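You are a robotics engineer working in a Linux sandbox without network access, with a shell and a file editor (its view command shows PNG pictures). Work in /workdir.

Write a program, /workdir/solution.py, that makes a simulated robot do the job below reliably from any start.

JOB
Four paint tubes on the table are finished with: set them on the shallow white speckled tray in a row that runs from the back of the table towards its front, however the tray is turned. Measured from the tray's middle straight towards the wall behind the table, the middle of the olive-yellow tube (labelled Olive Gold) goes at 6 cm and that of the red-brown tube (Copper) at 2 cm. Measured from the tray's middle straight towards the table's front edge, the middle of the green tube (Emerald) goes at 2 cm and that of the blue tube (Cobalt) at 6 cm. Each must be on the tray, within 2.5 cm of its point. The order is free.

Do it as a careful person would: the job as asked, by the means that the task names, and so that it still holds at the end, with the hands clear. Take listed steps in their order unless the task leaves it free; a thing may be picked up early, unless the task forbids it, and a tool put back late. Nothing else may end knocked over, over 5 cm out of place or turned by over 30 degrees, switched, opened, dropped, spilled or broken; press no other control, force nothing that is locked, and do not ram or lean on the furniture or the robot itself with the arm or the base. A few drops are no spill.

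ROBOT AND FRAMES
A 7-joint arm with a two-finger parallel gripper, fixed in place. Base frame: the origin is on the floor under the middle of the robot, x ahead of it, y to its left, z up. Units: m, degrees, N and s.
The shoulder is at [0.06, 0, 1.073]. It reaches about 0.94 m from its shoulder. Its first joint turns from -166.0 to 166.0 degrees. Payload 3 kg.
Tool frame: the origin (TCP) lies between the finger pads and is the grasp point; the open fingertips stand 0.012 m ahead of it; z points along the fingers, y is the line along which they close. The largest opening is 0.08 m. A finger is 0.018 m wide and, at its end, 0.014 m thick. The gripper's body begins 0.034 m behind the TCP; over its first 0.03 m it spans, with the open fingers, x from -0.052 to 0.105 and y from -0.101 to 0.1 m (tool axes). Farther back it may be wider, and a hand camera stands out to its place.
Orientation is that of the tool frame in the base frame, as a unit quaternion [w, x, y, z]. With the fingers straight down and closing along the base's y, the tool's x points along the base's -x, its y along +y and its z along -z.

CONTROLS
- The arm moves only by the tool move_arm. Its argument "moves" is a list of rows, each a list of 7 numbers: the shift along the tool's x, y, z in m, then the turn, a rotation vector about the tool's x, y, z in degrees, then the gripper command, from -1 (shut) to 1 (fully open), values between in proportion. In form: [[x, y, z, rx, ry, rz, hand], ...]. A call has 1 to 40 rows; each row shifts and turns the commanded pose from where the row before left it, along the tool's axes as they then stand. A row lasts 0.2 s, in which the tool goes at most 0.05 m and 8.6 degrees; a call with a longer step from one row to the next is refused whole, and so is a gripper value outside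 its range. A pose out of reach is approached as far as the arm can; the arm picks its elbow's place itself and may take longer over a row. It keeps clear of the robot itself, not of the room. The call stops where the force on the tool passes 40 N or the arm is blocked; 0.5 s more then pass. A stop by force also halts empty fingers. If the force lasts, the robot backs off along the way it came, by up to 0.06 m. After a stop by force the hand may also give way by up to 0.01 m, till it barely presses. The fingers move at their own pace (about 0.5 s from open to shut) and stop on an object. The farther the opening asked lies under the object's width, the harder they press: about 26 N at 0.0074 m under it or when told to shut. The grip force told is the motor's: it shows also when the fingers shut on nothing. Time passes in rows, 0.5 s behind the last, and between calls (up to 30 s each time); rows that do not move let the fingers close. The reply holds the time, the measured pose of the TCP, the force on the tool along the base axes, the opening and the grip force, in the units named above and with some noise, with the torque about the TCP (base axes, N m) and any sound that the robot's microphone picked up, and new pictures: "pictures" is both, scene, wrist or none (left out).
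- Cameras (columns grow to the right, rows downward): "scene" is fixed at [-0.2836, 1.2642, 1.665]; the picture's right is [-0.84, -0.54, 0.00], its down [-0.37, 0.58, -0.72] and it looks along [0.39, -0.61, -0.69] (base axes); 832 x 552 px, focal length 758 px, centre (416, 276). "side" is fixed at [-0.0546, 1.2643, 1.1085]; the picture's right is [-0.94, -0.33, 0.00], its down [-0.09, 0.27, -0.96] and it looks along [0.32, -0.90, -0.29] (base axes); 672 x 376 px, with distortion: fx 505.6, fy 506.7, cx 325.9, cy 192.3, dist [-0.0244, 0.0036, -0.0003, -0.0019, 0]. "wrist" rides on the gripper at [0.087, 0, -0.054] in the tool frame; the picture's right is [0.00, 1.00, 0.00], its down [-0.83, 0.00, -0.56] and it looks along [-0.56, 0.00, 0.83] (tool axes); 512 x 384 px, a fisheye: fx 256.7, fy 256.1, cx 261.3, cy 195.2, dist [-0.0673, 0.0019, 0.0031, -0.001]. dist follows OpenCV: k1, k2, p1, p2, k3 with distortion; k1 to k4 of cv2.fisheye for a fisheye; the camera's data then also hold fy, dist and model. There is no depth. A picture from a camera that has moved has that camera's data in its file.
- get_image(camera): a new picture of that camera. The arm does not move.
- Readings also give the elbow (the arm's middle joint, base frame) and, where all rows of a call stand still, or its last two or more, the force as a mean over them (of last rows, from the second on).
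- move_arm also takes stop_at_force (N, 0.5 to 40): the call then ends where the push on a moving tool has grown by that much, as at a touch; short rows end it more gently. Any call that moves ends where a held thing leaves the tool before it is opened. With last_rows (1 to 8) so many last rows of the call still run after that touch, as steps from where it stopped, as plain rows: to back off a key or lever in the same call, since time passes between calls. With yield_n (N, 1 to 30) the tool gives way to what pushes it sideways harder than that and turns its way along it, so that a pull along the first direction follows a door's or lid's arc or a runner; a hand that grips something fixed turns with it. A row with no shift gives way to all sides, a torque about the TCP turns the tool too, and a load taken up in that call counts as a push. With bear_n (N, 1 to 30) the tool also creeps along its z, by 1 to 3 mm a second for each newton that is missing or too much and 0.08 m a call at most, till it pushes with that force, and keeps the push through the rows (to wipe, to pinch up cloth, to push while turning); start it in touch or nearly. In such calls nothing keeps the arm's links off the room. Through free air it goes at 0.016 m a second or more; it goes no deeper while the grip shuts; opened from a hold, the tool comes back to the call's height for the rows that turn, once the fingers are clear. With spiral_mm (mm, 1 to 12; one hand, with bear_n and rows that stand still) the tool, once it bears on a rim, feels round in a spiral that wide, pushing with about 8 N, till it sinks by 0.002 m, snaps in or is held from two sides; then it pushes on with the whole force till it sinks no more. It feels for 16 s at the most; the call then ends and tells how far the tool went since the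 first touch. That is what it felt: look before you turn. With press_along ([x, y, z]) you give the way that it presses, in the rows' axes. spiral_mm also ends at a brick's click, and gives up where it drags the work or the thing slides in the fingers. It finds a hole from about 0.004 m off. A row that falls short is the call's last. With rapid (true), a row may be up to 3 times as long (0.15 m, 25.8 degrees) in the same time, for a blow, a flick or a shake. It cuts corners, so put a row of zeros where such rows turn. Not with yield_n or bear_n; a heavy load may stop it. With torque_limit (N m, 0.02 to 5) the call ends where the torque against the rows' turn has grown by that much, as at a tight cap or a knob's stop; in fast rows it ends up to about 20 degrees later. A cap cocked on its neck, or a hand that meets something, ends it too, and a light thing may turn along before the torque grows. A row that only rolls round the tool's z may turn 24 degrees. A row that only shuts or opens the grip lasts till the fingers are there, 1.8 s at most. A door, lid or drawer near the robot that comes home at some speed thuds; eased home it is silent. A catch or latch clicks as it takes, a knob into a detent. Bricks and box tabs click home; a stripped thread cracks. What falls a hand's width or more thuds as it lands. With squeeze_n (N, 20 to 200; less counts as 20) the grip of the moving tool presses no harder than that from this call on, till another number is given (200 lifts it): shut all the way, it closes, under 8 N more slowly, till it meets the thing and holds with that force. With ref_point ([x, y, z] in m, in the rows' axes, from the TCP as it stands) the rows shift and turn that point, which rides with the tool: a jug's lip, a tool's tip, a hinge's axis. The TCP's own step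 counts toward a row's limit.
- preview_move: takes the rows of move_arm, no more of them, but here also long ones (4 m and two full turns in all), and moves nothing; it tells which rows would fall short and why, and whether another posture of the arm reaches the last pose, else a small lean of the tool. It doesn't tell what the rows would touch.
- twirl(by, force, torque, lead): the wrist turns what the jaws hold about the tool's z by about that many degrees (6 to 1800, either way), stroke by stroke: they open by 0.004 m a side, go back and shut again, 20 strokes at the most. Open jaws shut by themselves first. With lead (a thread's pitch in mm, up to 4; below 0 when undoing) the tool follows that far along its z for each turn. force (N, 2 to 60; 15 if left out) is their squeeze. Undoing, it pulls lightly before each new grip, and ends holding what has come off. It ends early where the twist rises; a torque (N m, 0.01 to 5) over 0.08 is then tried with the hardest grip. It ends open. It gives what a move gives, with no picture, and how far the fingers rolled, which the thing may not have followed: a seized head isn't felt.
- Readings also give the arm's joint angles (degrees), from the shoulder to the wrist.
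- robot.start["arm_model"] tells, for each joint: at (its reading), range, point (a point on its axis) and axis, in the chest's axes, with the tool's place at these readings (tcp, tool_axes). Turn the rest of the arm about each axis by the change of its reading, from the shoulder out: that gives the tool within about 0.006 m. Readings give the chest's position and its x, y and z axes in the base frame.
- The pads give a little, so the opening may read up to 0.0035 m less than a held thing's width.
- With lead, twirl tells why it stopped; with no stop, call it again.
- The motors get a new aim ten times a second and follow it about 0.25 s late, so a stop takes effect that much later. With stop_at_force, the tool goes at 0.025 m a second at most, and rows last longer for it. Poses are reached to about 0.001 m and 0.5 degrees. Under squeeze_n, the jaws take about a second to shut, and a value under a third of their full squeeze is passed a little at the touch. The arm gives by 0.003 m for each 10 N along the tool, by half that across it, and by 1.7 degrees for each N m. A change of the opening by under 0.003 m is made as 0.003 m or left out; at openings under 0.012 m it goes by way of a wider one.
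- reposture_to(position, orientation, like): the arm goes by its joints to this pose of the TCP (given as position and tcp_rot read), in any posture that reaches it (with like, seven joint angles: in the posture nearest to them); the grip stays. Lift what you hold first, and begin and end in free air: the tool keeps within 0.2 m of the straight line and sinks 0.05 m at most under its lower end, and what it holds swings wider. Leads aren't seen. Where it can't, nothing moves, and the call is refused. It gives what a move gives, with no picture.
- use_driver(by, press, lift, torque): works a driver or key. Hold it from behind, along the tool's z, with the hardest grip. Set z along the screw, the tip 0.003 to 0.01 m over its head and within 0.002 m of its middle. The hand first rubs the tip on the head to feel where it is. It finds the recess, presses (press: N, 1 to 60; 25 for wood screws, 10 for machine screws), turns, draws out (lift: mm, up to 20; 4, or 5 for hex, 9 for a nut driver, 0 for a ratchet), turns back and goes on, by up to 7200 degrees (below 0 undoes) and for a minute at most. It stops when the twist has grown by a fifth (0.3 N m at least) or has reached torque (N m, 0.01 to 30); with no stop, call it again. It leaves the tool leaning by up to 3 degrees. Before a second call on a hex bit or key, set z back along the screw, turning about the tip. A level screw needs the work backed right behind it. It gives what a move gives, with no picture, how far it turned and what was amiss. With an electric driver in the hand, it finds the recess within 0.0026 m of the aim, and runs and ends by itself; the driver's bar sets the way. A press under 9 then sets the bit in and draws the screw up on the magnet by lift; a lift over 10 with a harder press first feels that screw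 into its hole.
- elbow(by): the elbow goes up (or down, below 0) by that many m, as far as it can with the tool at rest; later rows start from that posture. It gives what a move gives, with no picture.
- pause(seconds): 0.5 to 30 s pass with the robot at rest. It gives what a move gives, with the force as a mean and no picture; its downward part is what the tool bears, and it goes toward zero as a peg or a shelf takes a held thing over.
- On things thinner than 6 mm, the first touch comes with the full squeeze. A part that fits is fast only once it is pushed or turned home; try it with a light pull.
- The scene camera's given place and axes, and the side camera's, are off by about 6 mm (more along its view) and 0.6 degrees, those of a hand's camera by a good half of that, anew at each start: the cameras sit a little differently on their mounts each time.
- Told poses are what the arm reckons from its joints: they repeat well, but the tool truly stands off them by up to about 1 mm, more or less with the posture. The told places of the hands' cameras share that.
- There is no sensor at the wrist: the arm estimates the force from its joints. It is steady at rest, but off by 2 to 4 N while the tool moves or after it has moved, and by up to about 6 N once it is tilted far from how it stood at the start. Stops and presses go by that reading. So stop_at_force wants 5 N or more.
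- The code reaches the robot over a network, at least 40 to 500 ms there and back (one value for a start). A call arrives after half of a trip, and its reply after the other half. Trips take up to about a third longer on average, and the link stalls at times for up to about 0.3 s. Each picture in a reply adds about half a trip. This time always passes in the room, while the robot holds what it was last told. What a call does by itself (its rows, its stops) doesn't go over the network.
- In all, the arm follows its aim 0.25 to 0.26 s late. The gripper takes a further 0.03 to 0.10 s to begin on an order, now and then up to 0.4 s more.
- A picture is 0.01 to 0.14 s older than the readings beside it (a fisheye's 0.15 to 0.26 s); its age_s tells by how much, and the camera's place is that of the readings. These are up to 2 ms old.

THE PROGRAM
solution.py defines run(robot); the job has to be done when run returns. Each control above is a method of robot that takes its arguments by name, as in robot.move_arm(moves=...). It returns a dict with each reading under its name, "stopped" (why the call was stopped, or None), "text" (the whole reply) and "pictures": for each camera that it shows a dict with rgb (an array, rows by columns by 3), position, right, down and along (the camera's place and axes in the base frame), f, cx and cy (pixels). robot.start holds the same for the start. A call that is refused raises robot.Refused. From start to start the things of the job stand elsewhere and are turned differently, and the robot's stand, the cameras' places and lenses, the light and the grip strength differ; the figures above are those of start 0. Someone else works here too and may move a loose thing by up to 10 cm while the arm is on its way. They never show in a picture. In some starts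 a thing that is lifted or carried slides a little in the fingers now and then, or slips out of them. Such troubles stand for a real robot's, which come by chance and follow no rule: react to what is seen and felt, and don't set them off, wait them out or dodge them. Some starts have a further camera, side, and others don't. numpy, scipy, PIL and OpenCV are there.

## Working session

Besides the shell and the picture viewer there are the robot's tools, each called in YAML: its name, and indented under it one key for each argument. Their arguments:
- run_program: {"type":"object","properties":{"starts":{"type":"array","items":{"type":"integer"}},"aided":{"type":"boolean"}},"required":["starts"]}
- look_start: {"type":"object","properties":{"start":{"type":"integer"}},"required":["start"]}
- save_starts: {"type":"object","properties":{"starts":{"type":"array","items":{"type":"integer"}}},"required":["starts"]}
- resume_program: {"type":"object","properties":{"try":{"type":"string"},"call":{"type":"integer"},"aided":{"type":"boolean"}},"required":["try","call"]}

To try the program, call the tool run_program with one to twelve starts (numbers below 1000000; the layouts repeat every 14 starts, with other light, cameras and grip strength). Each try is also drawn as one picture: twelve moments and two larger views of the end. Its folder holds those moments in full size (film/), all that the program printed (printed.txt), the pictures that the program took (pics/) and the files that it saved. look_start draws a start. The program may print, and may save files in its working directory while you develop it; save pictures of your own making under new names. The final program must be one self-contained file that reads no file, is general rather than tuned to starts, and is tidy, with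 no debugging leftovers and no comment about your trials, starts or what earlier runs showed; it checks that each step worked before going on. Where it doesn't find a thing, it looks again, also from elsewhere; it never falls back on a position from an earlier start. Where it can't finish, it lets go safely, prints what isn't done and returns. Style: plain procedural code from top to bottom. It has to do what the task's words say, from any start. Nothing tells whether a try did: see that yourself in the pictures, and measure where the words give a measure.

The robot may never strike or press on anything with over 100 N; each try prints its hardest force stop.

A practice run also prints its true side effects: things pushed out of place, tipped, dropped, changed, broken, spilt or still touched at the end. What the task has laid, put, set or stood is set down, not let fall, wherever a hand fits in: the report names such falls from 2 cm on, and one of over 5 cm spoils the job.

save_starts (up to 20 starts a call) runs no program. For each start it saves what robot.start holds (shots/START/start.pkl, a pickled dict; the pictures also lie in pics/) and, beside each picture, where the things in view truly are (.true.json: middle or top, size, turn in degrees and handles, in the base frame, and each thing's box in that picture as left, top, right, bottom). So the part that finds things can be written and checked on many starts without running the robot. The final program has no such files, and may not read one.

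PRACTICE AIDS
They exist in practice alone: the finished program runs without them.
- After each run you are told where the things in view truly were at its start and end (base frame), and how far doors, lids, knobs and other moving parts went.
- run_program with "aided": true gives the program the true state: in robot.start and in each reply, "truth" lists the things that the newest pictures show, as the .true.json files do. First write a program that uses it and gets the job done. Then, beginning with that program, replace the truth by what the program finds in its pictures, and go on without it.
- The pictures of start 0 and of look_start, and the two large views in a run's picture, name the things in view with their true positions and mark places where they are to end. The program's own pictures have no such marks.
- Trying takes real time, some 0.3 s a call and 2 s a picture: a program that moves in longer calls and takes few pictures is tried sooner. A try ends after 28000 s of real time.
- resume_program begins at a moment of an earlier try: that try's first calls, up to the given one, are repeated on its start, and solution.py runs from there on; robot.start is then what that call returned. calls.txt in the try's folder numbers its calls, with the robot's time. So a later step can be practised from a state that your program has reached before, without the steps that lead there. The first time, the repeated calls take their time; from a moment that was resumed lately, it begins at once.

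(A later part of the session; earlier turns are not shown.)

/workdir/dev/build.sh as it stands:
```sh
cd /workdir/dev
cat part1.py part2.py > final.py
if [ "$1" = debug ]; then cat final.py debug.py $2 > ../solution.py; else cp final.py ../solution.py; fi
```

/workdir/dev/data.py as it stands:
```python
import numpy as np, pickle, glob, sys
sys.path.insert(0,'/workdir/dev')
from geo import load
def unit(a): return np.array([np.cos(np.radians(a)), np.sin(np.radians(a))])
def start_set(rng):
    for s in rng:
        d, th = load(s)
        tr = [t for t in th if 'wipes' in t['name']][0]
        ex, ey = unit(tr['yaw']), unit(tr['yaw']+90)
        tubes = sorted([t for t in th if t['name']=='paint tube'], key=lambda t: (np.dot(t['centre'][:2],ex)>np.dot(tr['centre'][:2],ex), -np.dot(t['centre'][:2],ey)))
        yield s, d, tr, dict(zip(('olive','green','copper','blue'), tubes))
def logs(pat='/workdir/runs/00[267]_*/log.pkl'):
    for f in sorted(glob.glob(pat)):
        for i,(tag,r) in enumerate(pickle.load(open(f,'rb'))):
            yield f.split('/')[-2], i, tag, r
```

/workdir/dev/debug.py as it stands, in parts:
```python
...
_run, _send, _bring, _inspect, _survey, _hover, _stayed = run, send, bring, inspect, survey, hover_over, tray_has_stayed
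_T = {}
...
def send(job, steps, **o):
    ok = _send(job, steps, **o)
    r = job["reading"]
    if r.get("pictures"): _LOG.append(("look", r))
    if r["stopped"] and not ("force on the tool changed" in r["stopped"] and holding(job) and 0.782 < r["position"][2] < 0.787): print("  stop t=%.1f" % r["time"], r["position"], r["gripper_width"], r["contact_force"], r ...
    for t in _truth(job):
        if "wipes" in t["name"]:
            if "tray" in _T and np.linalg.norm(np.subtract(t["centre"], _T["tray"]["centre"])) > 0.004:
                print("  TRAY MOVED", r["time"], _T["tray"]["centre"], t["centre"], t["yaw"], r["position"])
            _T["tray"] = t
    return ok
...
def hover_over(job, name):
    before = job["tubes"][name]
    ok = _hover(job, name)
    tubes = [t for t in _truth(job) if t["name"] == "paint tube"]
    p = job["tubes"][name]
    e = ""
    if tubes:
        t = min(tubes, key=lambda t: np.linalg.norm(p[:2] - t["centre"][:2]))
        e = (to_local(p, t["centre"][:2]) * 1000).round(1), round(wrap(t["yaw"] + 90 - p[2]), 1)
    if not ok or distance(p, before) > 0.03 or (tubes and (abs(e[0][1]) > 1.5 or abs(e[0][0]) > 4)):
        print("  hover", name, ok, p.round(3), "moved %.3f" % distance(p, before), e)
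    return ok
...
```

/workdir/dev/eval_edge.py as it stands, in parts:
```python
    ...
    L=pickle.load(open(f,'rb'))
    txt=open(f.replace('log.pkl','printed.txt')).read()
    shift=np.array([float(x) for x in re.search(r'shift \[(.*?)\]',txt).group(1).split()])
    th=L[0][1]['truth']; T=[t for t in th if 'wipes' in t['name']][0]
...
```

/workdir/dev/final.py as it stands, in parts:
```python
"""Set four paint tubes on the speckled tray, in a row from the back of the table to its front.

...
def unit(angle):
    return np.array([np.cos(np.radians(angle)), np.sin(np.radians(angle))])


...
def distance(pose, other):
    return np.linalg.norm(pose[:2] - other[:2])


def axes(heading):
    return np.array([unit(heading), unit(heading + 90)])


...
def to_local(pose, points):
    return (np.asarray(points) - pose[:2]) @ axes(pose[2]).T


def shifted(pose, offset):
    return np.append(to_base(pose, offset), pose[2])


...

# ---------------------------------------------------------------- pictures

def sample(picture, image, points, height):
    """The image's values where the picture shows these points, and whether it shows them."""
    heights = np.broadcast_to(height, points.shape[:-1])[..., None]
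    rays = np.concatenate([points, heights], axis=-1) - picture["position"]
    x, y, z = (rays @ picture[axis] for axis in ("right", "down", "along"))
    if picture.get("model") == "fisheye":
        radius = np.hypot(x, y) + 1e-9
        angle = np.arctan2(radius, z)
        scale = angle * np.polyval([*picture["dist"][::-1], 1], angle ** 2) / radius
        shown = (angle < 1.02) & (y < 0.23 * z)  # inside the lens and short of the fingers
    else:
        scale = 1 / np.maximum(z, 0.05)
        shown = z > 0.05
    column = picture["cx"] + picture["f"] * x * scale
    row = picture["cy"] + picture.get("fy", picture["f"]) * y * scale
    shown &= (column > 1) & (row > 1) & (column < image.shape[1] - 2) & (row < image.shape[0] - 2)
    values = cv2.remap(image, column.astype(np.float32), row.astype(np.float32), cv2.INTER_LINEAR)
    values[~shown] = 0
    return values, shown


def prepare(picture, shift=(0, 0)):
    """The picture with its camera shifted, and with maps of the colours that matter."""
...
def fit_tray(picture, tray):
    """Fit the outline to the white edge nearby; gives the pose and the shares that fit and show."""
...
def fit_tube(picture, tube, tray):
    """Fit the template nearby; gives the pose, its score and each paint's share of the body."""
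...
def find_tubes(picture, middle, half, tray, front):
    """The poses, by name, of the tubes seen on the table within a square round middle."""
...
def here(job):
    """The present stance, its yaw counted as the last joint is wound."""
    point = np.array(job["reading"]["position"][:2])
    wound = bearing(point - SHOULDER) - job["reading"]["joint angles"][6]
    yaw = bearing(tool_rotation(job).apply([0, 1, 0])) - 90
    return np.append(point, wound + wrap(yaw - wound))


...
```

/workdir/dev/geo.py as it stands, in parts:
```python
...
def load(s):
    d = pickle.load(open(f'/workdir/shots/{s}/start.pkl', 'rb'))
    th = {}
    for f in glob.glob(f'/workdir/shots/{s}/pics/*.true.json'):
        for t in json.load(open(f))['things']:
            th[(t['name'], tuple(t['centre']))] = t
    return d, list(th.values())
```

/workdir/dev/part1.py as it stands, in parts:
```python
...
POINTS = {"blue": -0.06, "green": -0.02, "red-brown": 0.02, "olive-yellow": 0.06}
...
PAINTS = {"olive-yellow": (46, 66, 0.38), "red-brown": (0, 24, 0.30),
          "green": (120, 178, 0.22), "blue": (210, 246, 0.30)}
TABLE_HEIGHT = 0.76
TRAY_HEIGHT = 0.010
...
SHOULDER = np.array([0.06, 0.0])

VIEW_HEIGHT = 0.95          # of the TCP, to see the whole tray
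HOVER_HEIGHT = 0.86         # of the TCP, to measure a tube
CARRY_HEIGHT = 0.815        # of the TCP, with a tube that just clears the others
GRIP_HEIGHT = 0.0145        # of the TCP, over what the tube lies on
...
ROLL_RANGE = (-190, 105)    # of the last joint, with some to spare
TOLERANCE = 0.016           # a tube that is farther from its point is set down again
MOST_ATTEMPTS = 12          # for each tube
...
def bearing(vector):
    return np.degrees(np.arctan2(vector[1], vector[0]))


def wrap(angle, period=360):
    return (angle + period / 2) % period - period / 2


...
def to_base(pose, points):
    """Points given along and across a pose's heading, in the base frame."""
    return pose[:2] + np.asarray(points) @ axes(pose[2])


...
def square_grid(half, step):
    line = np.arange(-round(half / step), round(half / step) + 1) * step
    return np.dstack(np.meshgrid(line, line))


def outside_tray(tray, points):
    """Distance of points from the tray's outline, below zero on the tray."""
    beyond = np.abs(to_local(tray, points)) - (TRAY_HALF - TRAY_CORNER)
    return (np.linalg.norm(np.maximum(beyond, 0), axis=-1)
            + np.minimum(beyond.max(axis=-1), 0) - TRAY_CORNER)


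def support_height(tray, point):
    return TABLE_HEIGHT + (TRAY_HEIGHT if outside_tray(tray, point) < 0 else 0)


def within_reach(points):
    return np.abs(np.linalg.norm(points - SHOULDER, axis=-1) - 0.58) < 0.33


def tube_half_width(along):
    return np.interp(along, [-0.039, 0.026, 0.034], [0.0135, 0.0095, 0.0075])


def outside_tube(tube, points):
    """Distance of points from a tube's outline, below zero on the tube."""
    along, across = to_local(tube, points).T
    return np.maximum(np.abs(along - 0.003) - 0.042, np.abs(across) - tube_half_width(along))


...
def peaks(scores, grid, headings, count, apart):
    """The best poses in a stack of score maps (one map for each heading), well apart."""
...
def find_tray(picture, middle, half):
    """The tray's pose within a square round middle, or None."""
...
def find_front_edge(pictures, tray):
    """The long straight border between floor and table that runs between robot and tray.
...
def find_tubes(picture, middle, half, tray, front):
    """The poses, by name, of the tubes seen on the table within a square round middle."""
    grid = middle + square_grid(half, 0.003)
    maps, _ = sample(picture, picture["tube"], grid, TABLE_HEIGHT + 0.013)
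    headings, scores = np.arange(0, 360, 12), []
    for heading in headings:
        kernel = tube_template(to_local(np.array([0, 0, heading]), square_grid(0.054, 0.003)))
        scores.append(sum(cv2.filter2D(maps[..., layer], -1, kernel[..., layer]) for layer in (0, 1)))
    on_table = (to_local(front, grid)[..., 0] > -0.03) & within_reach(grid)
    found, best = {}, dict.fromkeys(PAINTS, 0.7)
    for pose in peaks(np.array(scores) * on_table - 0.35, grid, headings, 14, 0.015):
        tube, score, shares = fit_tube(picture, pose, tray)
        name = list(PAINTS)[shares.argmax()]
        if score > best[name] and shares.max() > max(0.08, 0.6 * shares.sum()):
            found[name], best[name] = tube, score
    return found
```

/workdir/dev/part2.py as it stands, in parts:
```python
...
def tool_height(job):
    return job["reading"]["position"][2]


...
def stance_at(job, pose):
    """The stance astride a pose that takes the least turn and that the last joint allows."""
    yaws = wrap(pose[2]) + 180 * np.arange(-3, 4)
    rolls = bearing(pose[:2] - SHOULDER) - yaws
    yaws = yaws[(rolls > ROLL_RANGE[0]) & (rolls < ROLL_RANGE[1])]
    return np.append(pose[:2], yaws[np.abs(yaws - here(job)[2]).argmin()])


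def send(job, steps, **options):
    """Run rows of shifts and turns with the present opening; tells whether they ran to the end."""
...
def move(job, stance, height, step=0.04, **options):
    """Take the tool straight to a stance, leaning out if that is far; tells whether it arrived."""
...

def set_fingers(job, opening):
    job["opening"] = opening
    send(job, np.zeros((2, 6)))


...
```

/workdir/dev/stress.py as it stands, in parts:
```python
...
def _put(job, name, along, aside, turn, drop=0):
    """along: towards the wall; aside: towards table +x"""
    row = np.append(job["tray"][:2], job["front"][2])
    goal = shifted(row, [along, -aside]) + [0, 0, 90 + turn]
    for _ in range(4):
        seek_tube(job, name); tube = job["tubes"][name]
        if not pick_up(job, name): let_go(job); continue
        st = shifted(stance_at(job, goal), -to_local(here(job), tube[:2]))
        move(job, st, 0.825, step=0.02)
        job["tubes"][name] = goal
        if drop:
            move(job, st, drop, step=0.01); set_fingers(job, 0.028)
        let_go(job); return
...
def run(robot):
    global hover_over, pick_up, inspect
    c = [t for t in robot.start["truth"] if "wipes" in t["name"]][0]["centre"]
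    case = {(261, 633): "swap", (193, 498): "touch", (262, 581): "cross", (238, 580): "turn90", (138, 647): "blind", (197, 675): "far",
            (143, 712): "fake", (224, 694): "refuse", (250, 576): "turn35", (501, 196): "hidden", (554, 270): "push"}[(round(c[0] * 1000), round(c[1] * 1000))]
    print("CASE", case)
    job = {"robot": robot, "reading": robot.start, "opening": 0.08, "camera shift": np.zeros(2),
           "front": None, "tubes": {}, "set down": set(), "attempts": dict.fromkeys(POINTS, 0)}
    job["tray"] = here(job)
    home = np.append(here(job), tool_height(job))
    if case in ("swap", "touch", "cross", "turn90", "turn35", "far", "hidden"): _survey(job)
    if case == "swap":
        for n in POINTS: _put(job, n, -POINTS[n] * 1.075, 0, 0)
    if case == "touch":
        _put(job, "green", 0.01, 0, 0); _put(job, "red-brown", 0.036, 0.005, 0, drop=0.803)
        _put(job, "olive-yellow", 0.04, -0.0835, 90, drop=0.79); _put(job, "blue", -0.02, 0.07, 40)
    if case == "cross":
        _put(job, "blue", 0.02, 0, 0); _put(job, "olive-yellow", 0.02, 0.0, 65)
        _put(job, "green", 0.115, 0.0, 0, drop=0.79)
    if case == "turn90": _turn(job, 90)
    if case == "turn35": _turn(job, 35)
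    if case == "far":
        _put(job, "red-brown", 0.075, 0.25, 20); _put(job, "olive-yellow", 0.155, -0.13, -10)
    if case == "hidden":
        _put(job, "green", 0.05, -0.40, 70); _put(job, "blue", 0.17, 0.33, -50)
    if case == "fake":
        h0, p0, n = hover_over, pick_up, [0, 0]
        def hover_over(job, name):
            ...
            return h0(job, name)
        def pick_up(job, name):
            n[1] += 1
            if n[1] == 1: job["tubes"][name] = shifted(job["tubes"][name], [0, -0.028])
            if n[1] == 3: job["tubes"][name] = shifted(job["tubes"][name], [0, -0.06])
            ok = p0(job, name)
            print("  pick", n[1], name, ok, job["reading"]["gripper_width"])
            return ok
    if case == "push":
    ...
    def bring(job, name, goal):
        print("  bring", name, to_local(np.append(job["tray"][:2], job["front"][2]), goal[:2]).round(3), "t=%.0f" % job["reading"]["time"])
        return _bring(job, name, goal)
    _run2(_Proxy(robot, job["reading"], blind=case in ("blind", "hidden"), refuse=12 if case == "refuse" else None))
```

View /workdir/dev/a.png

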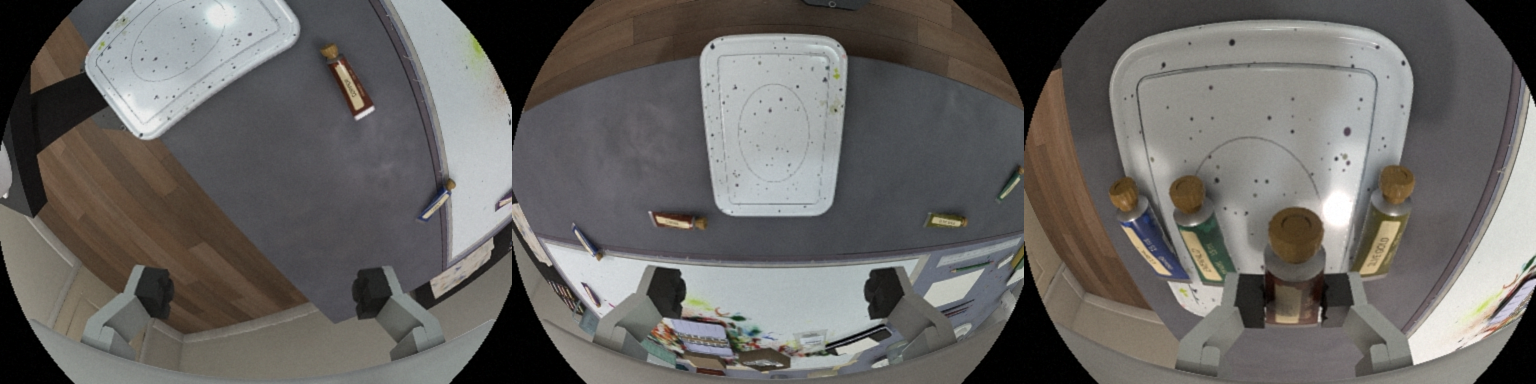

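```bash
cd /workdir/dev; cat > eval_more.py <<'EOF'
from data import *
import final as S, pickle, glob, re
np.set_printoptions(precision=3,suppress=True,linewidth=200)
rng=np.random.default_rng(0)
stay=[];moved=[];al=[]
for f in sorted(glob.glob('/workdir/runs/009_*/log.pkl')+glob.glob('/workdir/runs/010_*/log.pkl')):
    L=pickle.load(open(f,'rb'))
    txt=open(f.replace('log.pkl','printed.txt')).read()
    shift=np.array([float(x) for x in re.search(r'shift \[(.*?)\]',txt).group(1).split()])
    for tag,r in L[1:]:
        T=[t for t in r['truth'] if 'wipes' in t['name']]
        if T: tray=np.array([*T[0]['centre'][:2],T[0]['yaw']+90])
        z=r['position'][2]
        st=S.here({'reading':r})
        pic=S.prepare(r['pictures']['wrist'],shift@S.axes(st[2]))
        if abs(z-0.815)<0.003 and S.distance(st,tray)<0.08:
            t,fit,sh=S.fit_tray(pic,tray); stay.append((fit/sh,S.distance(t,tray),sh))
            for k in range(4):
                d=rng.uniform(0.015,0.08); g=tray+[*(d*S.unit(rng.uniform(0,360))),rng.uniform(-10,10)]
                t,fit,sh=S.fit_tray(pic,g); moved.append((fit/max(sh,1e-9),S.distance(t,g),d))
        elif z>0.85 and rng.random()<0.5:
            for t in r['truth']:
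                if t['name']=='paint tube' and S.distance(np.array(t['centre']),st)<0.09 and abs(t['tilt'])<20:
                    p0=np.array([*t['centre'][:2],t['yaw']+90])
                    p,sc,sh=S.fit_tube(pic,p0,tray)
                    if sc>0.8:
                        ray=np.append(p[:2],0.775)-pic['position']
                        al.append((ray[:2]@S.unit(p[2])/-ray[2],ray[:2]@S.unit(p[2]+90)/-ray[2],*S.to_local(p0,p[:2])*1000,z))
stay=np.array(stay);moved=np.array(moved);al=np.array(al)
print(len(stay));print(np.percentile(stay,[0,2,5,10,50,95,100],axis=0))
for a in (0.25,0.3,0.4,0.5):
    for b in (0.008,0.012): print(a,b,'false alarm',np.mean((stay[:,0]<a)|(stay[:,1]>b)).round(3),'missed',np.mean((moved[:,0]>=a)&(moved[:,1]<b)).round(3))
print(len(al))
for lo,hi in ((-1,-0.5),(-0.5,-0.2),(-0.2,0.2),(0.2,0.5),(0.5,1)):
    m=(al[:,0]>lo)&(al[:,0]<=hi)
    if m.any(): print(lo,hi,m.sum(),al[m].mean(axis=0),al[m].std(axis=0))
print(np.polyfit(al[:,0],al[:,2],1),np.polyfit(al[:,1],al[:,3],1))
EOF
cat > eval_false.py <<'EOF'
from data import *
import final as S, pickle, glob
np.set_printoptions(precision=3,suppress=True,linewidth=200)
def falses(pic,mid,half,tray,front,tubes):
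    out=[]
    f0=S.fit_tube
    def f(picture,tube,tray):
        r=f0(picture,tube,tray)
        if min(S.distance(r[0],np.array(t)) for t in tubes)>0.05 and r[2].max()>max(0.08,0.6*r[2].sum()) and r[1]>0.5: out.append((round(float(r[1]),2),r[0].round(2).tolist(),r[2].round(2)))
        return r
    S.fit_tube=f; S.find_tubes(pic,mid,half,tray,front); S.fit_tube=f0
    return out
for s,d,tr,T in start_set(range(80)):
    tray=np.array([*tr['centre'][:2],tr['yaw']+90])
    front=np.array([*(T['green']['centre'][:2]-0.1*S.unit(tray[2])),tray[2]])
    o=falses(S.prepare(d['pictures']['scene']),tray[:2],0.5,tray,front,[t['centre'] for t in T.values()])
    if o: print(s,o)
for f in sorted(glob.glob('/workdir/runs/009_*/log.pkl'))[:12]:
    L=pickle.load(open(f,'rb'))
    th=L[0][1]['truth']; T=[t for t in th if 'wipes' in t['name']][0]
    tray=np.array([*T['centre'][:2],T['yaw']+90])
    edge=sorted(S.to_local(tray,t['centre'][:2])[0] for t in th if t['name']=='paint tube')[1]-0.10
    front=S.shifted(tray,[edge,0])
    for i,(tag,r) in enumerate(L[1::2]):
        tubes=[t['centre'] for t in r['truth'] if t['name']=='paint tube'] or [[0,0]]
        if r['position'][2]<0.85: continue
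        for cam,p in r['pictures'].items():
            o=falses(S.prepare(p),np.array(r['position'][:2]),0.3 if cam=='wrist' else 0.5,tray,front,tubes)
            if o: print(f.split('/')[-2],2*i+1,cam,o)
EOF
python3 eval_more.py > o1.txt 2>&1 & python3 eval_false.py > o2.txt 2>&1; wait; cat o1.txt; cut -c1-220 o2.txt | head -50
```

```text
96
[[0.556 0.    0.36 ]
 [0.723 0.001 0.396]
 [0.735 0.001 0.41 ]
 [0.752 0.001 0.485]
 [0.885 0.003 0.52 ]
 [1.    0.007 0.56 ]
 [1.    0.008 0.62 ]]
0.25 0.008 false alarm 0.0 missed 0.182
0.25 0.012 false alarm 0.0 missed 0.357
0.3 0.008 false alarm 0.0 missed 0.169
0.3 0.012 false alarm 0.0 missed 0.331
0.4 0.008 false alarm 0.0 missed 0.122
0.4 0.012 false alarm 0.0 missed 0.253
0.5 0.008 false alarm 0.0 missed 0.086
0.5 0.012 false alarm 0.0 missed 0.185
0
Traceback (most recent call last):
  File "/workdir/dev/eval_more.py", line 35, in <module>
    m=(al[:,0]>lo)&(al[:,0]<=hi)
       ~~^^^^^
IndexError: too many indices for array: array is 1-dimensional, but 2 were indexed
5 [(0.59, [0.07, 0.5, 6.75], array([0.  , 0.08, 0.  , 0.  ], dtype=float32))]
7 [(0.75, [0.35, 0.5, 3.0], array([0.  , 0.19, 0.  , 0.  ], dtype=float32)), (0.75, [0.31, 0.5, 177.75], array([0.  , 0.22, 0.  , 0.  ], dtype=float32)), (0.75, [0.35, 0.5, 3.0], array([0.  , 0.19, 0.  , 0.  ], dtype=flo
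9 [(0.55, [0.41, 0.52, 6.0], array([0.  , 0.22, 0.  , 0.  ], dtype=float32)), (0.56, [0.26, 0.52, 177.0], array([0.  , 0.08, 0.  , 0.  ], dtype=float32))]
11 [(0.63, [0.76, -0.22, 204.75], array([0.  , 0.09, 0.  , 0.  ], dtype=float32))]
21 [(0.6, [0.05, 0.5, 176.25], array([0.  , 0.09, 0.  , 0.  ], dtype=float32))]
23 [(0.56, [0.57, 0.5, 176.25], array([0.  , 0.11, 0.  , 0.  ], dtype=float32))]
24 [(0.57, [-0.14, 0.5, 177.0], array([0.  , 0.16, 0.  , 0.  ], dtype=float32)), (0.57, [-0.13, 0.5, 177.0], array([0.  , 0.17, 0.  , 0.  ], dtype=float32)), (0.56, [-0.09, 0.5, -1.5], array([0.  , 0.23, 0.  , 0.  ], dty
25 [(0.64, [0.88, 0.37, 300.75], array([0.  , 0.24, 0.07, 0.  ], dtype=float32)), (0.69, [0.2, 0.34, 234.75], array([0. , 0.3, 0. , 0. ], dtype=float32))]
28 [(0.67, [0.63, 0.49, 254.25], array([0.  , 0.13, 0.  , 0.  ], dtype=float32)), (0.62, [0.62, 0.51, 170.25], array([0.  , 0.11, 0.  , 0.  ], dtype=float32))]
30 [(0.58, [0.69, 0.43, 279.75], array([0.  , 0.14, 0.  , 0.  ], dtype=float32)), (0.54, [0.67, 0.46, 172.5], array([0.  , 0.15, 0.  , 0.  ], dtype=float32))]
31 [(0.63, [-0.25, 0.44, -2.25], array([0.  , 0.09, 0.  , 0.  ], dtype=float32))]
32 [(0.61, [0.47, 0.43, 271.5], array([0.  , 0.09, 0.  , 0.  ], dtype=float32))]
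34 [(0.64, [0.77, -0.07, 126.0], array([0.  , 0.12, 0.  , 0.  ], dtype=float32)), (0.65, [0.77, -0.1, 216.0], array([0.  , 0.11, 0.  , 0.  ], dtype=float32))]
35 [(0.6, [0.03, 0.49, 6.75], array([0.  , 0.11, 0.  , 0.  ], dtype=float32))]
44 [(0.73, [0.32, 0.45, 177.0], array([0.  , 0.08, 0.  , 0.  ], dtype=float32)), (0.73, [0.36, 0.45, 2.25], array([0.  , 0.09, 0.  , 0.  ], dtype=float32))]
49 [(0.57, [0.18, 0.49, 276.75], array([0.  , 0.13, 0.  , 0.  ], dtype=float32))]
50 [(0.61, [0.32, 0.26, 129.0], array([0.  , 0.09, 0.  , 0.  ], dtype=float32)), (0.59, [0.31, 0.23, 204.75], array([0.  , 0.09, 0.  , 0.  ], dtype=float32)), (0.58, [0.71, -0.13, 127.5], array([0.  , 0.18, 0.  , 0.  ], 
51 [(0.74, [0.45, 0.49, 177.75], array([0.  , 0.17, 0.  , 0.  ], dtype=float32))]
52 [(0.71, [-0.26, 0.49, 345.75], array([0.  , 0.09, 0.  , 0.  ], dtype=float32)), (0.64, [-0.25, 0.48, 339.0], array([0.  , 0.09, 0.  , 0.  ], dtype=float32))]
53 [(0.52, [0.75, -0.19, 251.25], array([0. , 0.2, 0. , 0. ], dtype=float32))]
57 [(0.54, [0.36, 0.86, 330.0], array([0.  , 0.04, 0.37, 0.  ], dtype=float32))]
58 [(0.66, [0.47, 0.43, 211.5], array([0.  , 0.11, 0.  , 0.  ], dtype=float32))]
61 [(0.5, [0.44, 0.51, 6.75], array([0. , 0.1, 0. , 0. ], dtype=float32))]
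64 [(0.61, [0.83, 0.33, 93.0], array([0.21, 0.  , 0.  , 0.  ], dtype=float32))]
66 [(0.58, [0.32, 0.49, 267.75], array([0.  , 0.13, 0.  , 0.  ], dtype=float32))]
70 [(0.51, [0.7, 0.51, 177.0], array([0.  , 0.16, 0.  , 0.  ], dtype=float32))]
73 [(0.64, [-0.04, 0.57, -1.5], array([0.01, 0.  , 0.14, 0.  ], dtype=float32))]
75 [(0.6, [0.27, 0.5, 227.25], array([0. , 0.1, 0. , 0. ], dtype=float32)), (0.58, [0.46, 0.51, 5.25], array([0.  , 0.19, 0.  , 0.  ], dtype=float32))]
78 [(0.63, [0.7, -0.14, 127.5], array([0.  , 0.08, 0.  , 0.  ], dtype=float32))]
009_start10 1 scene [(0.62, [-0.12, 0.48, 81.75], array([0.  , 0.18, 0.  , 0.  ], dtype=float32)), (0.55, [-0.09, 0.5, 3.75], array([0.  , 0.08, 0.  , 0.  ], dtype=float32))]
009_start10 1 wrist [(0.61, [0.32, 0.48, 266.25], array([0.  , 0.24, 0.  , 0.  ], dtype=float32)), (0.55, [0.14, 0.5, 6.0], array([0.  , 0.15, 0.  , 0.  ], dtype=float32)), (0.57, [0.3, 0.5, 173.25], array([0.  , 0.24, 0
009_start10 3 wrist [(0.61, [0.31, 0.48, 267.0], array([0.  , 0.25, 0.  , 0.  ], dtype=float32)), (0.57, [0.14, 0.5, 5.25], array([0.  , 0.14, 0.  , 0.  ], dtype=float32)), (0.57, [0.3, 0.5, 174.0], array([0.  , 0.22, 0.
009_start10 7 scene [(0.62, [-0.12, 0.48, 81.0], array([0.  , 0.17, 0.  , 0.  ], dtype=float32))]
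009_start10 7 wrist [(0.61, [0.31, 0.48, 265.5], array([0.  , 0.24, 0.  , 0.  ], dtype=float32)), (0.58, [0.3, 0.5, 174.75], array([0.  , 0.22, 0.  , 0.  ], dtype=float32)), (0.55, [0.14, 0.5, 6.0], array([0.  , 0.16, 0.
009_start10 9 scene [(0.62, [-0.12, 0.48, 81.75], array([0.  , 0.16, 0.  , 0.  ], dtype=float32))]
009_start10 9 wrist [(0.57, [0.3, 0.5, 173.25], array([0.  , 0.21, 0.  , 0.  ], dtype=float32)), (0.62, [0.32, 0.48, 266.25], array([0.  , 0.25, 0.  , 0.  ], dtype=float32)), (0.56, [0.14, 0.5, 6.0], array([0.  , 0.18, 0
009_start10 15 wrist [(0.61, [0.32, 0.48, 266.25], array([0. , 0.2, 0. , 0. ], dtype=float32)), (0.56, [0.3, 0.5, 174.0], array([0. , 0.2, 0. , 0. ], dtype=float32)), (0.56, [0.14, 0.51, 5.25], array([0.  , 0.13, 0.  , 0
009_start11 1 scene [(0.55, [0.82, 0.48, 205.5], array([0.  , 0.  , 0.47, 0.07], dtype=float32)), (0.56, [0.23, 0.34, 318.75], array([0.  , 0.23, 0.  , 0.  ], dtype=float32))]
009_start11 3 wrist [(0.5, [0.81, 0.39, 280.5], array([0.  , 0.01, 0.34, 0.  ], dtype=float32))]
009_start11 7 wrist [(0.53, [0.81, 0.39, 281.25], array([0.  , 0.01, 0.35, 0.  ], dtype=float32))]
009_start11 17 wrist [(0.54, [0.82, 0.34, 101.25], array([0.14, 0.01, 0.  , 0.  ], dtype=float32)), (0.51, [0.81, 0.39, 281.25], array([0.  , 0.01, 0.34, 0.  ], dtype=float32))]
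009_start11 27 scene [(0.55, [0.18, 0.39, 325.5], array([0.  , 0.09, 0.  , 0.  ], dtype=float32))]
009_start13 1 wrist [(0.59, [0.22, 0.45, 6.0], array([0.  , 0.11, 0.  , 0.  ], dtype=float32)), (0.58, [0.4, 0.45, 176.25], array([0.  , 0.09, 0.  , 0.  ], dtype=float32))]
009_start13 7 wrist [(0.58, [0.39, 0.45, 175.5], array([0. , 0.1, 0. , 0. ], dtype=float32)), (0.59, [0.21, 0.45, 6.0], array([0. , 0.1, 0. , 0. ], dtype=float32))]
009_start13 13 wrist [(0.59, [0.21, 0.45, 6.0], array([0.  , 0.09, 0.  , 0.  ], dtype=float32))]
009_start14 1 scene [(0.61, [0.47, 0.51, 298.5], array([0.  , 0.08, 0.  , 0.  ], dtype=float32)), (0.6, [0.35, 0.5, 270.75], array([0.  , 0.13, 0.  , 0.  ], dtype=float32)), (0.58, [0.48, 0.53, 9.75], array([0.  , 0.13, 
009_start14 1 wrist [(0.62, [0.41, 0.48, 267.0], array([0.  , 0.22, 0.  , 0.  ], dtype=float32)), (0.57, [0.4, 0.5, 175.5], array([0.  , 0.21, 0.  , 0.  ], dtype=float32)), (0.58, [0.21, 0.5, 6.75], array([0.  , 0.45, 0.
009_start14 3 wrist [(0.61, [0.41, 0.48, 267.0], array([0.  , 0.29, 0.  , 0.  ], dtype=float32)), (0.57, [0.39, 0.5, 175.5], array([0.  , 0.29, 0.  , 0.  ], dtype=float32)), (0.58, [0.21, 0.5, 6.75], array([0.  , 0.46, 0
009_start14 5 wrist [(0.57, [0.44, 0.51, 170.25], array([0.  , 0.09, 0.  , 0.  ], dtype=float32)), (0.61, [0.46, 0.48, 270.0], array([0.  , 0.09, 0.  , 0.  ], dtype=float32))]
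009_start14 7 scene [(0.57, [0.48, 0.53, 9.75], array([0.  , 0.08, 0.  , 0.  ], dtype=float32))]
```

```bash
cd /workdir/dev; sed -i "s/ and abs(t\['tilt'\])<20//; s/        if abs(z-0.815)<0.003 and S.distance(st,tray)<0.08:/        if False:/; s/^print(len(stay)).*//; s/^for a in (0.25,0.3,0.4,0.5):/for a in ():/" eval_more.py; python3 eval_more.py; grep -c . o2.txt; grep wrist o2.txt | grep -E "\((0\.[7-9]|1\.)[0-9]*, \[" | cut -c1-200 | head
```

```text
271
-1 -0.5 89 [-0.62   0.002 -0.726 -0.3    0.86 ] [0.048 0.221 2.055 1.732 0.001]
-0.5 -0.2 141 [-0.373  0.008 -2.047 -0.123  0.946] [0.033 0.187 1.701 1.451 0.018]
-0.2 0.2 17 [-0.005 -0.338  1.029 -0.294  0.945] [0.041 0.22  2.083 1.373 0.021]
0.2 0.5 7 [ 0.351 -0.083  0.423  1.506  0.95 ] [0.034 0.15  1.763 1.196 0.   ]
0.5 1 17 [ 0.63   0.103  6.897 -0.367  0.86 ] [0.022 0.301 1.135 1.519 0.   ]
[4.926 0.925] [ 1.378 -0.149]
111
```

```bash
cd /workdir/dev; python3 - <<'EOF'
s=open('part1.py').read()
def rep(a,b):
    global s
    assert s.count(a)==1,a
    s=s.replace(a,b)
rep('''VIEW_HEIGHT = 0.95          # of the TCP, to see the whole tray
''','''SEARCH_HEIGHT = 1.05        # of the TCP, to look round
VIEW_HEIGHT = 0.95          # of the TCP, to measure the tray
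''')
rep('''    on_table = (to_local(front, grid)[..., 0] > -0.01) & within_reach(grid)
''' if "> -0.01) & within" in s else '''    on_table = (to_local(front, grid)[..., 0] > -0.03) & within_reach(grid)
''','')
rep('''    for pose in peaks(np.array(scores) * on_table - 0.35, grid, headings, 14, 0.015):
        tube, score, shares = fit_tube(picture, pose, tray)
        name = list(PAINTS)[shares.argmax()]
        if score > best[name] and shares.max() > max(0.08, 0.6 * shares.sum()):
''','''    for pose in peaks(np.array(scores) * on_table(tray, front, grid) - 0.35, grid, headings, 14, 0.015):
        tube, score, shares = fit_tube(picture, pose, tray)
        name = list(PAINTS)[shares.argmax()]
        one_paint = shares.max() > max(0.08, 0.6 * shares.sum())
        if score > best[name] and one_paint and on_table(tray, front, tube[:2]):
''')
rep('''def tube_half_width(along):
''','''def on_table(tray, front, points):
    return within_reach(points) & ((to_local(front, points)[..., 0] > 0) | (outside_tray(tray, points) < 0))


def tube_half_width(along):
''')
open('part1.py','w').write(s)

s=open('part2.py').read()
i=s.index('def set_fingers'); 
s=s[:i]+'''def feel_to(job, stance, height):
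    """Move slowly and stop at a touch; tells whether the way was free."""
    return move(job, stance, height, step=0.002, stop_at_force=6)


def set_fingers(job, opening):
    job["opening"] = opening
    send(job, np.zeros((2, 6)))


def loosen_fingers(job):
    """Open just enough to leave a tube, so as not to push its neighbours."""
    set_fingers(job, job["reading"]["gripper_width"] + 0.005)


def holding(job):
    return job["opening"] == 0 and job["reading"]["gripper_width"] > 0.012


def let_go(job):
    """Set down by touch what the hand holds, and rise; tells whether something was set down."""
    stance = here(job)
    touch_height = support_height(job["tray"], stance[:2]) + GRIP_HEIGHT
    for _ in range(2):  # a tube that hangs askew touches early with one end
        if holding(job) and tool_height(job) > touch_height + 0.005:
            feel_to(job, stance, TABLE_HEIGHT + 0.008)
    held = holding(job)
    if held:
        loosen_fingers(job)
    if tool_height(job) < HOVER_HEIGHT:
        move(job, stance, HOVER_HEIGHT, step=0.02)
    return held


# ---------------------------------------------------------------- looking

def look(job, cameras):
    """Pictures from the arm at rest, by camera."""
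    send(job, np.zeros((1, 6)), pictures=cameras)
    shifts = {"wrist": job["camera shift"] @ axes(here(job)[2]), "scene": (0, 0)}
    return {camera: prepare(picture, shifts[camera])
            for camera, picture in job["reading"]["pictures"].items() if camera in shifts}


def look_from(job, viewpoint, height):
    job["opening"] = 0.08
    move(job, stance_at(job, viewpoint), height)
    return look(job, "both")


def viewpoints(pose):
    """Where to search from: over the pose, then along an arc to both sides of it."""
    azimuths = bearing(pose[:2] - SHOULDER) + np.array([-20, -40, -60, 0, 20, 40, 60])
    return [pose] + [np.append(SHOULDER + 0.62 * unit(azimuth), azimuth - 90) for azimuth in azimuths]


def spot_tray(job, pictures):
    tray = find_tray(pictures["wrist"], here(job)[:2], 0.35)
    return find_tray(pictures["scene"], SHOULDER, 1.0) if tray is None else tray


def stand_over_tray(job, tray):
    """Follow the tray with the hand till it is seen right below; gives the pictures, or None."""
    for _ in range(3):
        if tray is None:
            break
        pictures = look_from(job, tray + [0, 0, 90], VIEW_HEIGHT)
        tray = find_tray(pictures["wrist"], tray[:2], 0.2)
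        if tray is None:
            tray = spot_tray(job, pictures)
        elif distance(tray, here(job)) < 0.035:
            job["tray"] = tray
            return pictures
    return None


def view_tray(job):
    """Measure the tray from above, searching for it if need be; gives the pictures, or None."""
    pictures = stand_over_tray(job, job["tray"])
    for viewpoint in viewpoints(here(job)):
        if pictures is None:
            pictures = stand_over_tray(job, spot_tray(job, look_from(job, viewpoint, SEARCH_HEIGHT)))
    if pictures is None:
        print("The tray is not to be seen.")
    return pictures


def align_camera(job):
    """Find how the hand camera sits on its mount, from views of the tray half a turn apart.

    Gives those two pictures, or None where there is no tray.
    """
    for _ in range(3):
        if view_tray(job) is None:
            return None
        first = here(job)
        free_turns = bearing(first[:2] - SHOULDER) - np.array(ROLL_RANGE) - first[2]
        second = first + [0, 0, np.clip(max(free_turns, key=abs), -180, 180)]
        pictures, trays = [], []
        for stance in (second, first):
            move(job, stance, VIEW_HEIGHT)
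            pictures.append(look(job, "wrist")["wrist"])
            trays.append(find_tray(pictures[-1], stance[:2], 0.2))
        if all(tray is not None for tray in trays) and distance(trays[1], job["tray"]) < 0.003:
            shift = (trays[0] - trays[1])[:2] @ np.linalg.inv(axes(first[2]) - axes(second[2]))
            if np.linalg.norm(shift) < 0.015:
                job["camera shift"] = shift
                for picture, stance in zip(pictures, (second, first)):
                    picture["position"][:2] += shift @ axes(stance[2])
                break
    return pictures


def survey(job):
    """Find the tray, the way to the wall and the tubes; tells whether the work can begin."""
    scene = prepare(job["reading"]["pictures"]["scene"])
    job["tray"] = find_tray(scene, SHOULDER, 1.0)
    pictures = align_camera(job)
    if pictures is None:
        return False
    job["front"] = find_front_edge(pictures, job["tray"])
    for viewpoint in viewpoints(here(job)):
        if job["front"] is None:
            job["front"] = find_front_edge(look_from(job, viewpoint, SEARCH_HEIGHT).values(), job["tray"])
    if job["front"] is None:
        print("The table's front edge is not to be seen.")
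        return False
    job["tubes"] = find_tubes(scene, job["tray"][:2], 0.5, job["tray"], job["front"])
    return True


def note_tubes(job, pictures):
    """Keep the poses of the tubes in the pictures; gives those of the hand and the scene camera."""
    near = find_tubes(pictures["wrist"], here(job)[:2], 0.3, job["tray"], job["front"])
    far = {}
    if "scene" in pictures and len(near) < len(POINTS):
        far = find_tubes(pictures["scene"], job["tray"][:2], 0.5, job["tray"], job["front"])
    job["tubes"].update({**far, **near})
    return near, far


def hover_over(job, name):
    """Follow a tube with the hand till it is seen right below; tells whether it is."""
    job["opening"] = 0.08
    for _ in range(4):
        expected = job["tubes"][name]
        move(job, shifted(stance_at(job, expected), [0.025, 0]), HOVER_HEIGHT)
        near, _ = note_tubes(job, look(job, "wrist"))
        if name not in near:
            return False
        if distance(near[name], expected) < 0.008 and abs(wrap(near[name][2] - expected[2], 180)) < 15:
            return True
    return False


def seek_tube(job, name):
    """Get the hand over a tube, searching for it if need be; tells whether it was found."""
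    if name in job["tubes"] and hover_over(job, name):
        return True
    for viewpoint in viewpoints(here(job)):
        near, far = note_tubes(job, look_from(job, viewpoint, SEARCH_HEIGHT))
        if (name in near or name in far) and hover_over(job, name):
            return True
    print(f"The {name} tube is not to be seen.")
    job["tubes"].pop(name, None)
    return False


# ---------------------------------------------------------------- planning

def row_pose(job, towards_wall):
    """The pose of a tube that lies across the row, this far from the tray's middle."""
    return shifted(np.append(job["tray"][:2], job["front"][2]), [towards_wall, 0]) + [0, 0, 90]


def row_stretch(job):
    """The row is stretched a little, as far as the tray allows, to let the fingers in."""
    return max(stretch for stretch in np.linspace(0.925, 1.075, 7)
               if outside_tray(job["tray"], row_pose(job, stretch * POINTS["blue"])[:2]) < -0.012)


def place_for(job, name):
    """Where a tube is set down: a little farther back where it would press on an overhang."""
    stretch = row_stretch(job)
    foremost = row_pose(job, stretch * POINTS["blue"])
    setback = np.clip(0.014 - to_local(job["front"], foremost[:2])[0], 0, 0.006)
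    return row_pose(job, stretch * POINTS[name] + setback)


def beside(job, pose, along):
    """The pose shifted along its heading, and kept well clear of the table's front edge."""
    pose = shifted(pose, [along, 0])
    pose[:2] += max(0.07 - to_local(job["front"], pose[:2])[0], 0) * unit(job["front"][2])
    return pose


def gaps(job, name, points):
    """How far the points keep from each of the other tubes."""
    return {other: outside_tube(tube, points).min() for other, tube in job["tubes"].items() if other != name}


def in_the_way(job, name, pose):
    """The other tubes that leave no room for this one and the fingers at the pose."""
    half_width = 0.04 * row_stretch(job) - 0.02
    lane = to_base(pose, square_grid(1, 0.2).reshape(-1, 2) * [0.05, half_width])
    return [other for other, gap in gaps(job, name, lane).items() if gap < 0]


def next_move(job):
    """The tube to move next and its goal, or None. One that blocks a place may be laid aside."""
    movable = sorted((name for name in POINTS if job["attempts"][name] < MOST_ATTEMPTS),
                     key=lambda name: job["attempts"][name] // 4)
    waiting = [name for name in movable if name not in job["placed"]]
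    blocking = [other for name in waiting for other in in_the_way(job, name, place_for(job, name))
                if other in movable]
    options = [(name, place_for(job, name)) for name in waiting + blocking]
    options += [(name, beside(job, place_for(job, name), along)) for name in blocking for along in (0.16, -0.16)]
    return next((option for option in options if not in_the_way(job, *option)), None)


def plan_grip(job, name):
    """The stance and opening that leave the fingers most room, or None where other tubes leave none."""
    best, plan = -np.inf, None
    for along in [*np.roll([0.010, 0.018, 0.002], -job["attempts"][name]), -0.008]:
        grip = shifted(job["tubes"][name], [along, 0])
        for play in (0.020, 0.013, 0.007):
            opening = 2 * tube_half_width(along - 0.009) + play
            fingers = to_base(grip, [(corner, side * (opening / 2 + depth)) for corner in (-0.009, 0, 0.009)
                                     for side in (-1, 1) for depth in (0, 0.008, 0.016)])
            merit = min([0.002, *gaps(job, name, fingers).values()])
            if merit < -0.003:
                continue
            if outside_tray(job["tray"], grip[:2]) >= 0 and outside_tray(job["tray"], fingers).min() < 0.001:
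                merit = along - 1  # a finger will stop on the tray: the thickest part holds best then
            if merit > best:
                best, plan = merit, (stance_at(job, grip), opening)
    return plan


# ---------------------------------------------------------------- the work

def inspect(job):
    """Look at the tray and strike off the tubes that aren't in their places; False with no tray."""
    pictures = view_tray(job)
    if pictures is None:
        job["placed"] = []
        return False
    near, _ = note_tubes(job, pictures)
    job["placed"] = [name for name in job["placed"]
                     if (name in near or hover_over(job, name))
                     and distance(job["tubes"][name], row_pose(job, POINTS[name])) < TOLERANCE
                     and outside_tray(job["tray"], job["tubes"][name][:2]) < -0.005]
    return True


def push_clear(job, name):
    """Slide a tube out from beside another, lengthwise, with the shut fingers against its cap."""
    tube = job["tubes"][name]
    behind_cap = stance_at(job, shifted(tube, [0.066, 0]) + [0, 0, 90])
    height = TABLE_HEIGHT + TRAY_HEIGHT + GRIP_HEIGHT + 0.002
    set_fingers(job, 0)
    safe = to_local(job["front"], to_base(tube, [-0.058, 0]))[0] > 0.03 or abs(wrap(tube[2] - job["front"][2])) > 80
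    if safe and move(job, behind_cap, HOVER_HEIGHT) and feel_to(job, behind_cap, height):
        feel_to(job, np.append(tube[:2], behind_cap[2]), height)


def pick_up(job, stance, opening):
    """Grip the tube at the stance and lift it a little; tells whether it is held."""
    job["opening"] = opening
    if not move(job, stance, CARRY_HEIGHT + 0.005):
        return False
    if not feel_to(job, stance, support_height(job["tray"], stance[:2]) + GRIP_HEIGHT):
        move(job, stance, tool_height(job) + 0.001)  # so that the fingers drag nothing as they shut
    set_fingers(job, 0)
    if not holding(job) or job["reading"]["gripper_width"] > 0.03:
        loosen_fingers(job)
        return False
    return move(job, stance, CARRY_HEIGHT, step=0.02) and holding(job)


def carry(job, stance):
    """Carry the tube low and in from the side, so not over the others; tells whether it arrived."""
    entry = beside(job, stance, np.clip(to_local(stance, here(job)[:2])[0], -0.11, 0.11))
    return all(move(job, stop, CARRY_HEIGHT, step=0.02) and holding(job) for stop in (entry, stance))


def tray_has_stayed(job):
    """Check the tray from close by, unless such a doubt has already been cleared from above."""
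    if job["doubted tray"] is not None and distance(job["doubted tray"], job["tray"]) < 0.004:
        return True
    tray, fitting, shown = fit_tray(look(job, "wrist")["wrist"], job["tray"])
    if fitting >= 0.5 * shown and distance(tray, job["tray"]) < 0.012:
        return True
    job["doubted tray"] = job["tray"]
    return False


def bring(job, name, goal):
    """Take the tube below the hand to its goal, or put it back if the tray is no longer there."""
    job["placed"] = [other for other in job["placed"] if other != name]
    plan, arrived = plan_grip(job, name), False
    if plan is None:
        push_clear(job, name)
    elif pick_up(job, *plan):
        origin = here(job)
        middle = to_local(origin, job["tubes"][name][:2])
        arrived = carry(job, shifted(stance_at(job, goal), -middle)) and tray_has_stayed(job)
        if holding(job) and not arrived:
            carry(job, origin)
        job["tubes"][name] = shifted(here(job), middle)
    if let_go(job) and arrived:
        job["placed"].append(name)
    else:
        print(f"The {name} tube did not get to its goal in this attempt.")


def run(robot):
    job = {"robot": robot, "reading": robot.start, "opening": 0.08, "camera shift": np.zeros(2),
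           "tray": None, "doubted tray": None, "front": None, "tubes": {}, "placed": [],
           "attempts": dict.fromkeys(POINTS, 0)}
    try:
        ready = survey(job)
        while ready and inspect(job) and (chosen := next_move(job)):
            name, goal = chosen
            if seek_tube(job, name):
                bring(job, name, goal)
                job["attempts"][name] += 1
            else:
                job["attempts"][name] += MOST_ATTEMPTS // 2
    except robot.Refused as refusal:
        print(f"The robot refused a call: {refusal}")
        if job["tray"] is not None:
            let_go(job)
    missing = [name for name in POINTS if name not in job["placed"]]
    if missing:
        print("Not done. These tubes are not in their places:", ", ".join(missing))
    else:
        print("Done: all four tubes lie in their places on the tray.")
'''
open('part2.py','w').write(s)

s=open('stress.py').read()
s=s.replace('''"front": None, "tubes": {}, "set down": set(),''','''"tray": None, "doubted tray": None, "front": None, "tubes": {}, "placed": [],''').replace('''    job["tray"] = here(job)\n''','')
s=s.replace('if not pick_up(job, name): let_go','if not pick_up(job, *plan_grip(job, name)): let_go')
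s=s.replace('''        def pick_up(job, name):
            n[1] += 1
            if n[1] == 1: job["tubes"][name] = shifted(job["tubes"][name], [0, -0.028])
            if n[1] == 3: job["tubes"][name] = shifted(job["tubes"][name], [0, -0.06])
            ok = p0(job, name)
            print("  pick", n[1], name, ok, job["reading"]["gripper_width"])
''','''        def pick_up(job, stance, opening):
            n[1] += 1
            if n[1] == 1: stance = shifted(stance, [0, -0.028])
            if n[1] == 3: stance = shifted(stance, [0, -0.06])
            ok = p0(job, stance, opening)
            print("  pick", n[1], ok, job["reading"]["gripper_width"])
''')
s=s.replace('(261, 633): "swap"','(261, 633): "pair"').replace('(197, 675): "far"','(197, 675): "triple"').replace('(250, 576): "turn35"','(250, 576): "tablepair"')
s=s.replace('"far", "hidden"): _survey','"far", "hidden", "pair", "triple", "tablepair"): _survey')
s=s.replace('''    if case == "turn90"''','''    if case in ("pair", "triple"):
        _put(job, "blue", -0.06, 0, 0); _put(job, "green", -0.015, 0.004, 0)
        if case == "triple": _put(job, "red-brown", 0.03, -0.006, 0)
        row = np.append(job["tray"][:2], job["front"][2]); job["opening"] = 0.0001
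        a = stance_at(job, shifted(row, [0.065 if case == "triple" else 0.02, 0]) + [0, 0, 90]); b = np.append(to_base(row, [0.005 if case == "triple" else -0.015, 0]), a[2])
        move(job, a, 0.86); move(job, a, 0.785, step=0.01); move(job, b, 0.785, step=0.005); move(job, a, 0.8); move(job, a, 0.86)
    if case == "tablepair":
        seek_tube(job, "olive-yellow"); t = job["tubes"]["olive-yellow"]; job["opening"] = 0.0001
        a = stance_at(job, t); a[:2] += 0.035 * unit(job["front"][2]); b = a.copy(); b[:2] -= 0.092 * unit(job["front"][2])
        move(job, a, 0.86); move(job, a, 0.775, step=0.01); move(job, b, 0.775, step=0.005); move(job, a, 0.8); move(job, a, 0.86)
    if case == "turn90"''')
s=s.replace('''        return _bring(job, name, goal)''','''        if plan_grip(job, name) is None: print("  PUSH")
        return _bring(job, name, goal)''')
open('stress.py','w').write(s)
s=open('debug.py').read()
s=s.replace('abs(e[0][1]) > 1.5 or abs(e[0][0]) > 4','abs(e[0][1]) > 3 or abs(e[0][0]) > 5').replace('if "tray" in _T and np.linalg.norm(np.subtract(t["centre"], _T["tray"]["centre"])) > 0.004:','if "tray" in _T and np.linalg.norm(np.subtract(t["centre"], _T["tray"]["centre"])) > 0.004 and job["opening"] != 0.0001:')
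open('debug.py','w').write(s)
EOF
sh build.sh debug stress.py; python3 -c "import ast;ast.parse(open('/workdir/solution.py').read())"
```

```text
(no output)
```

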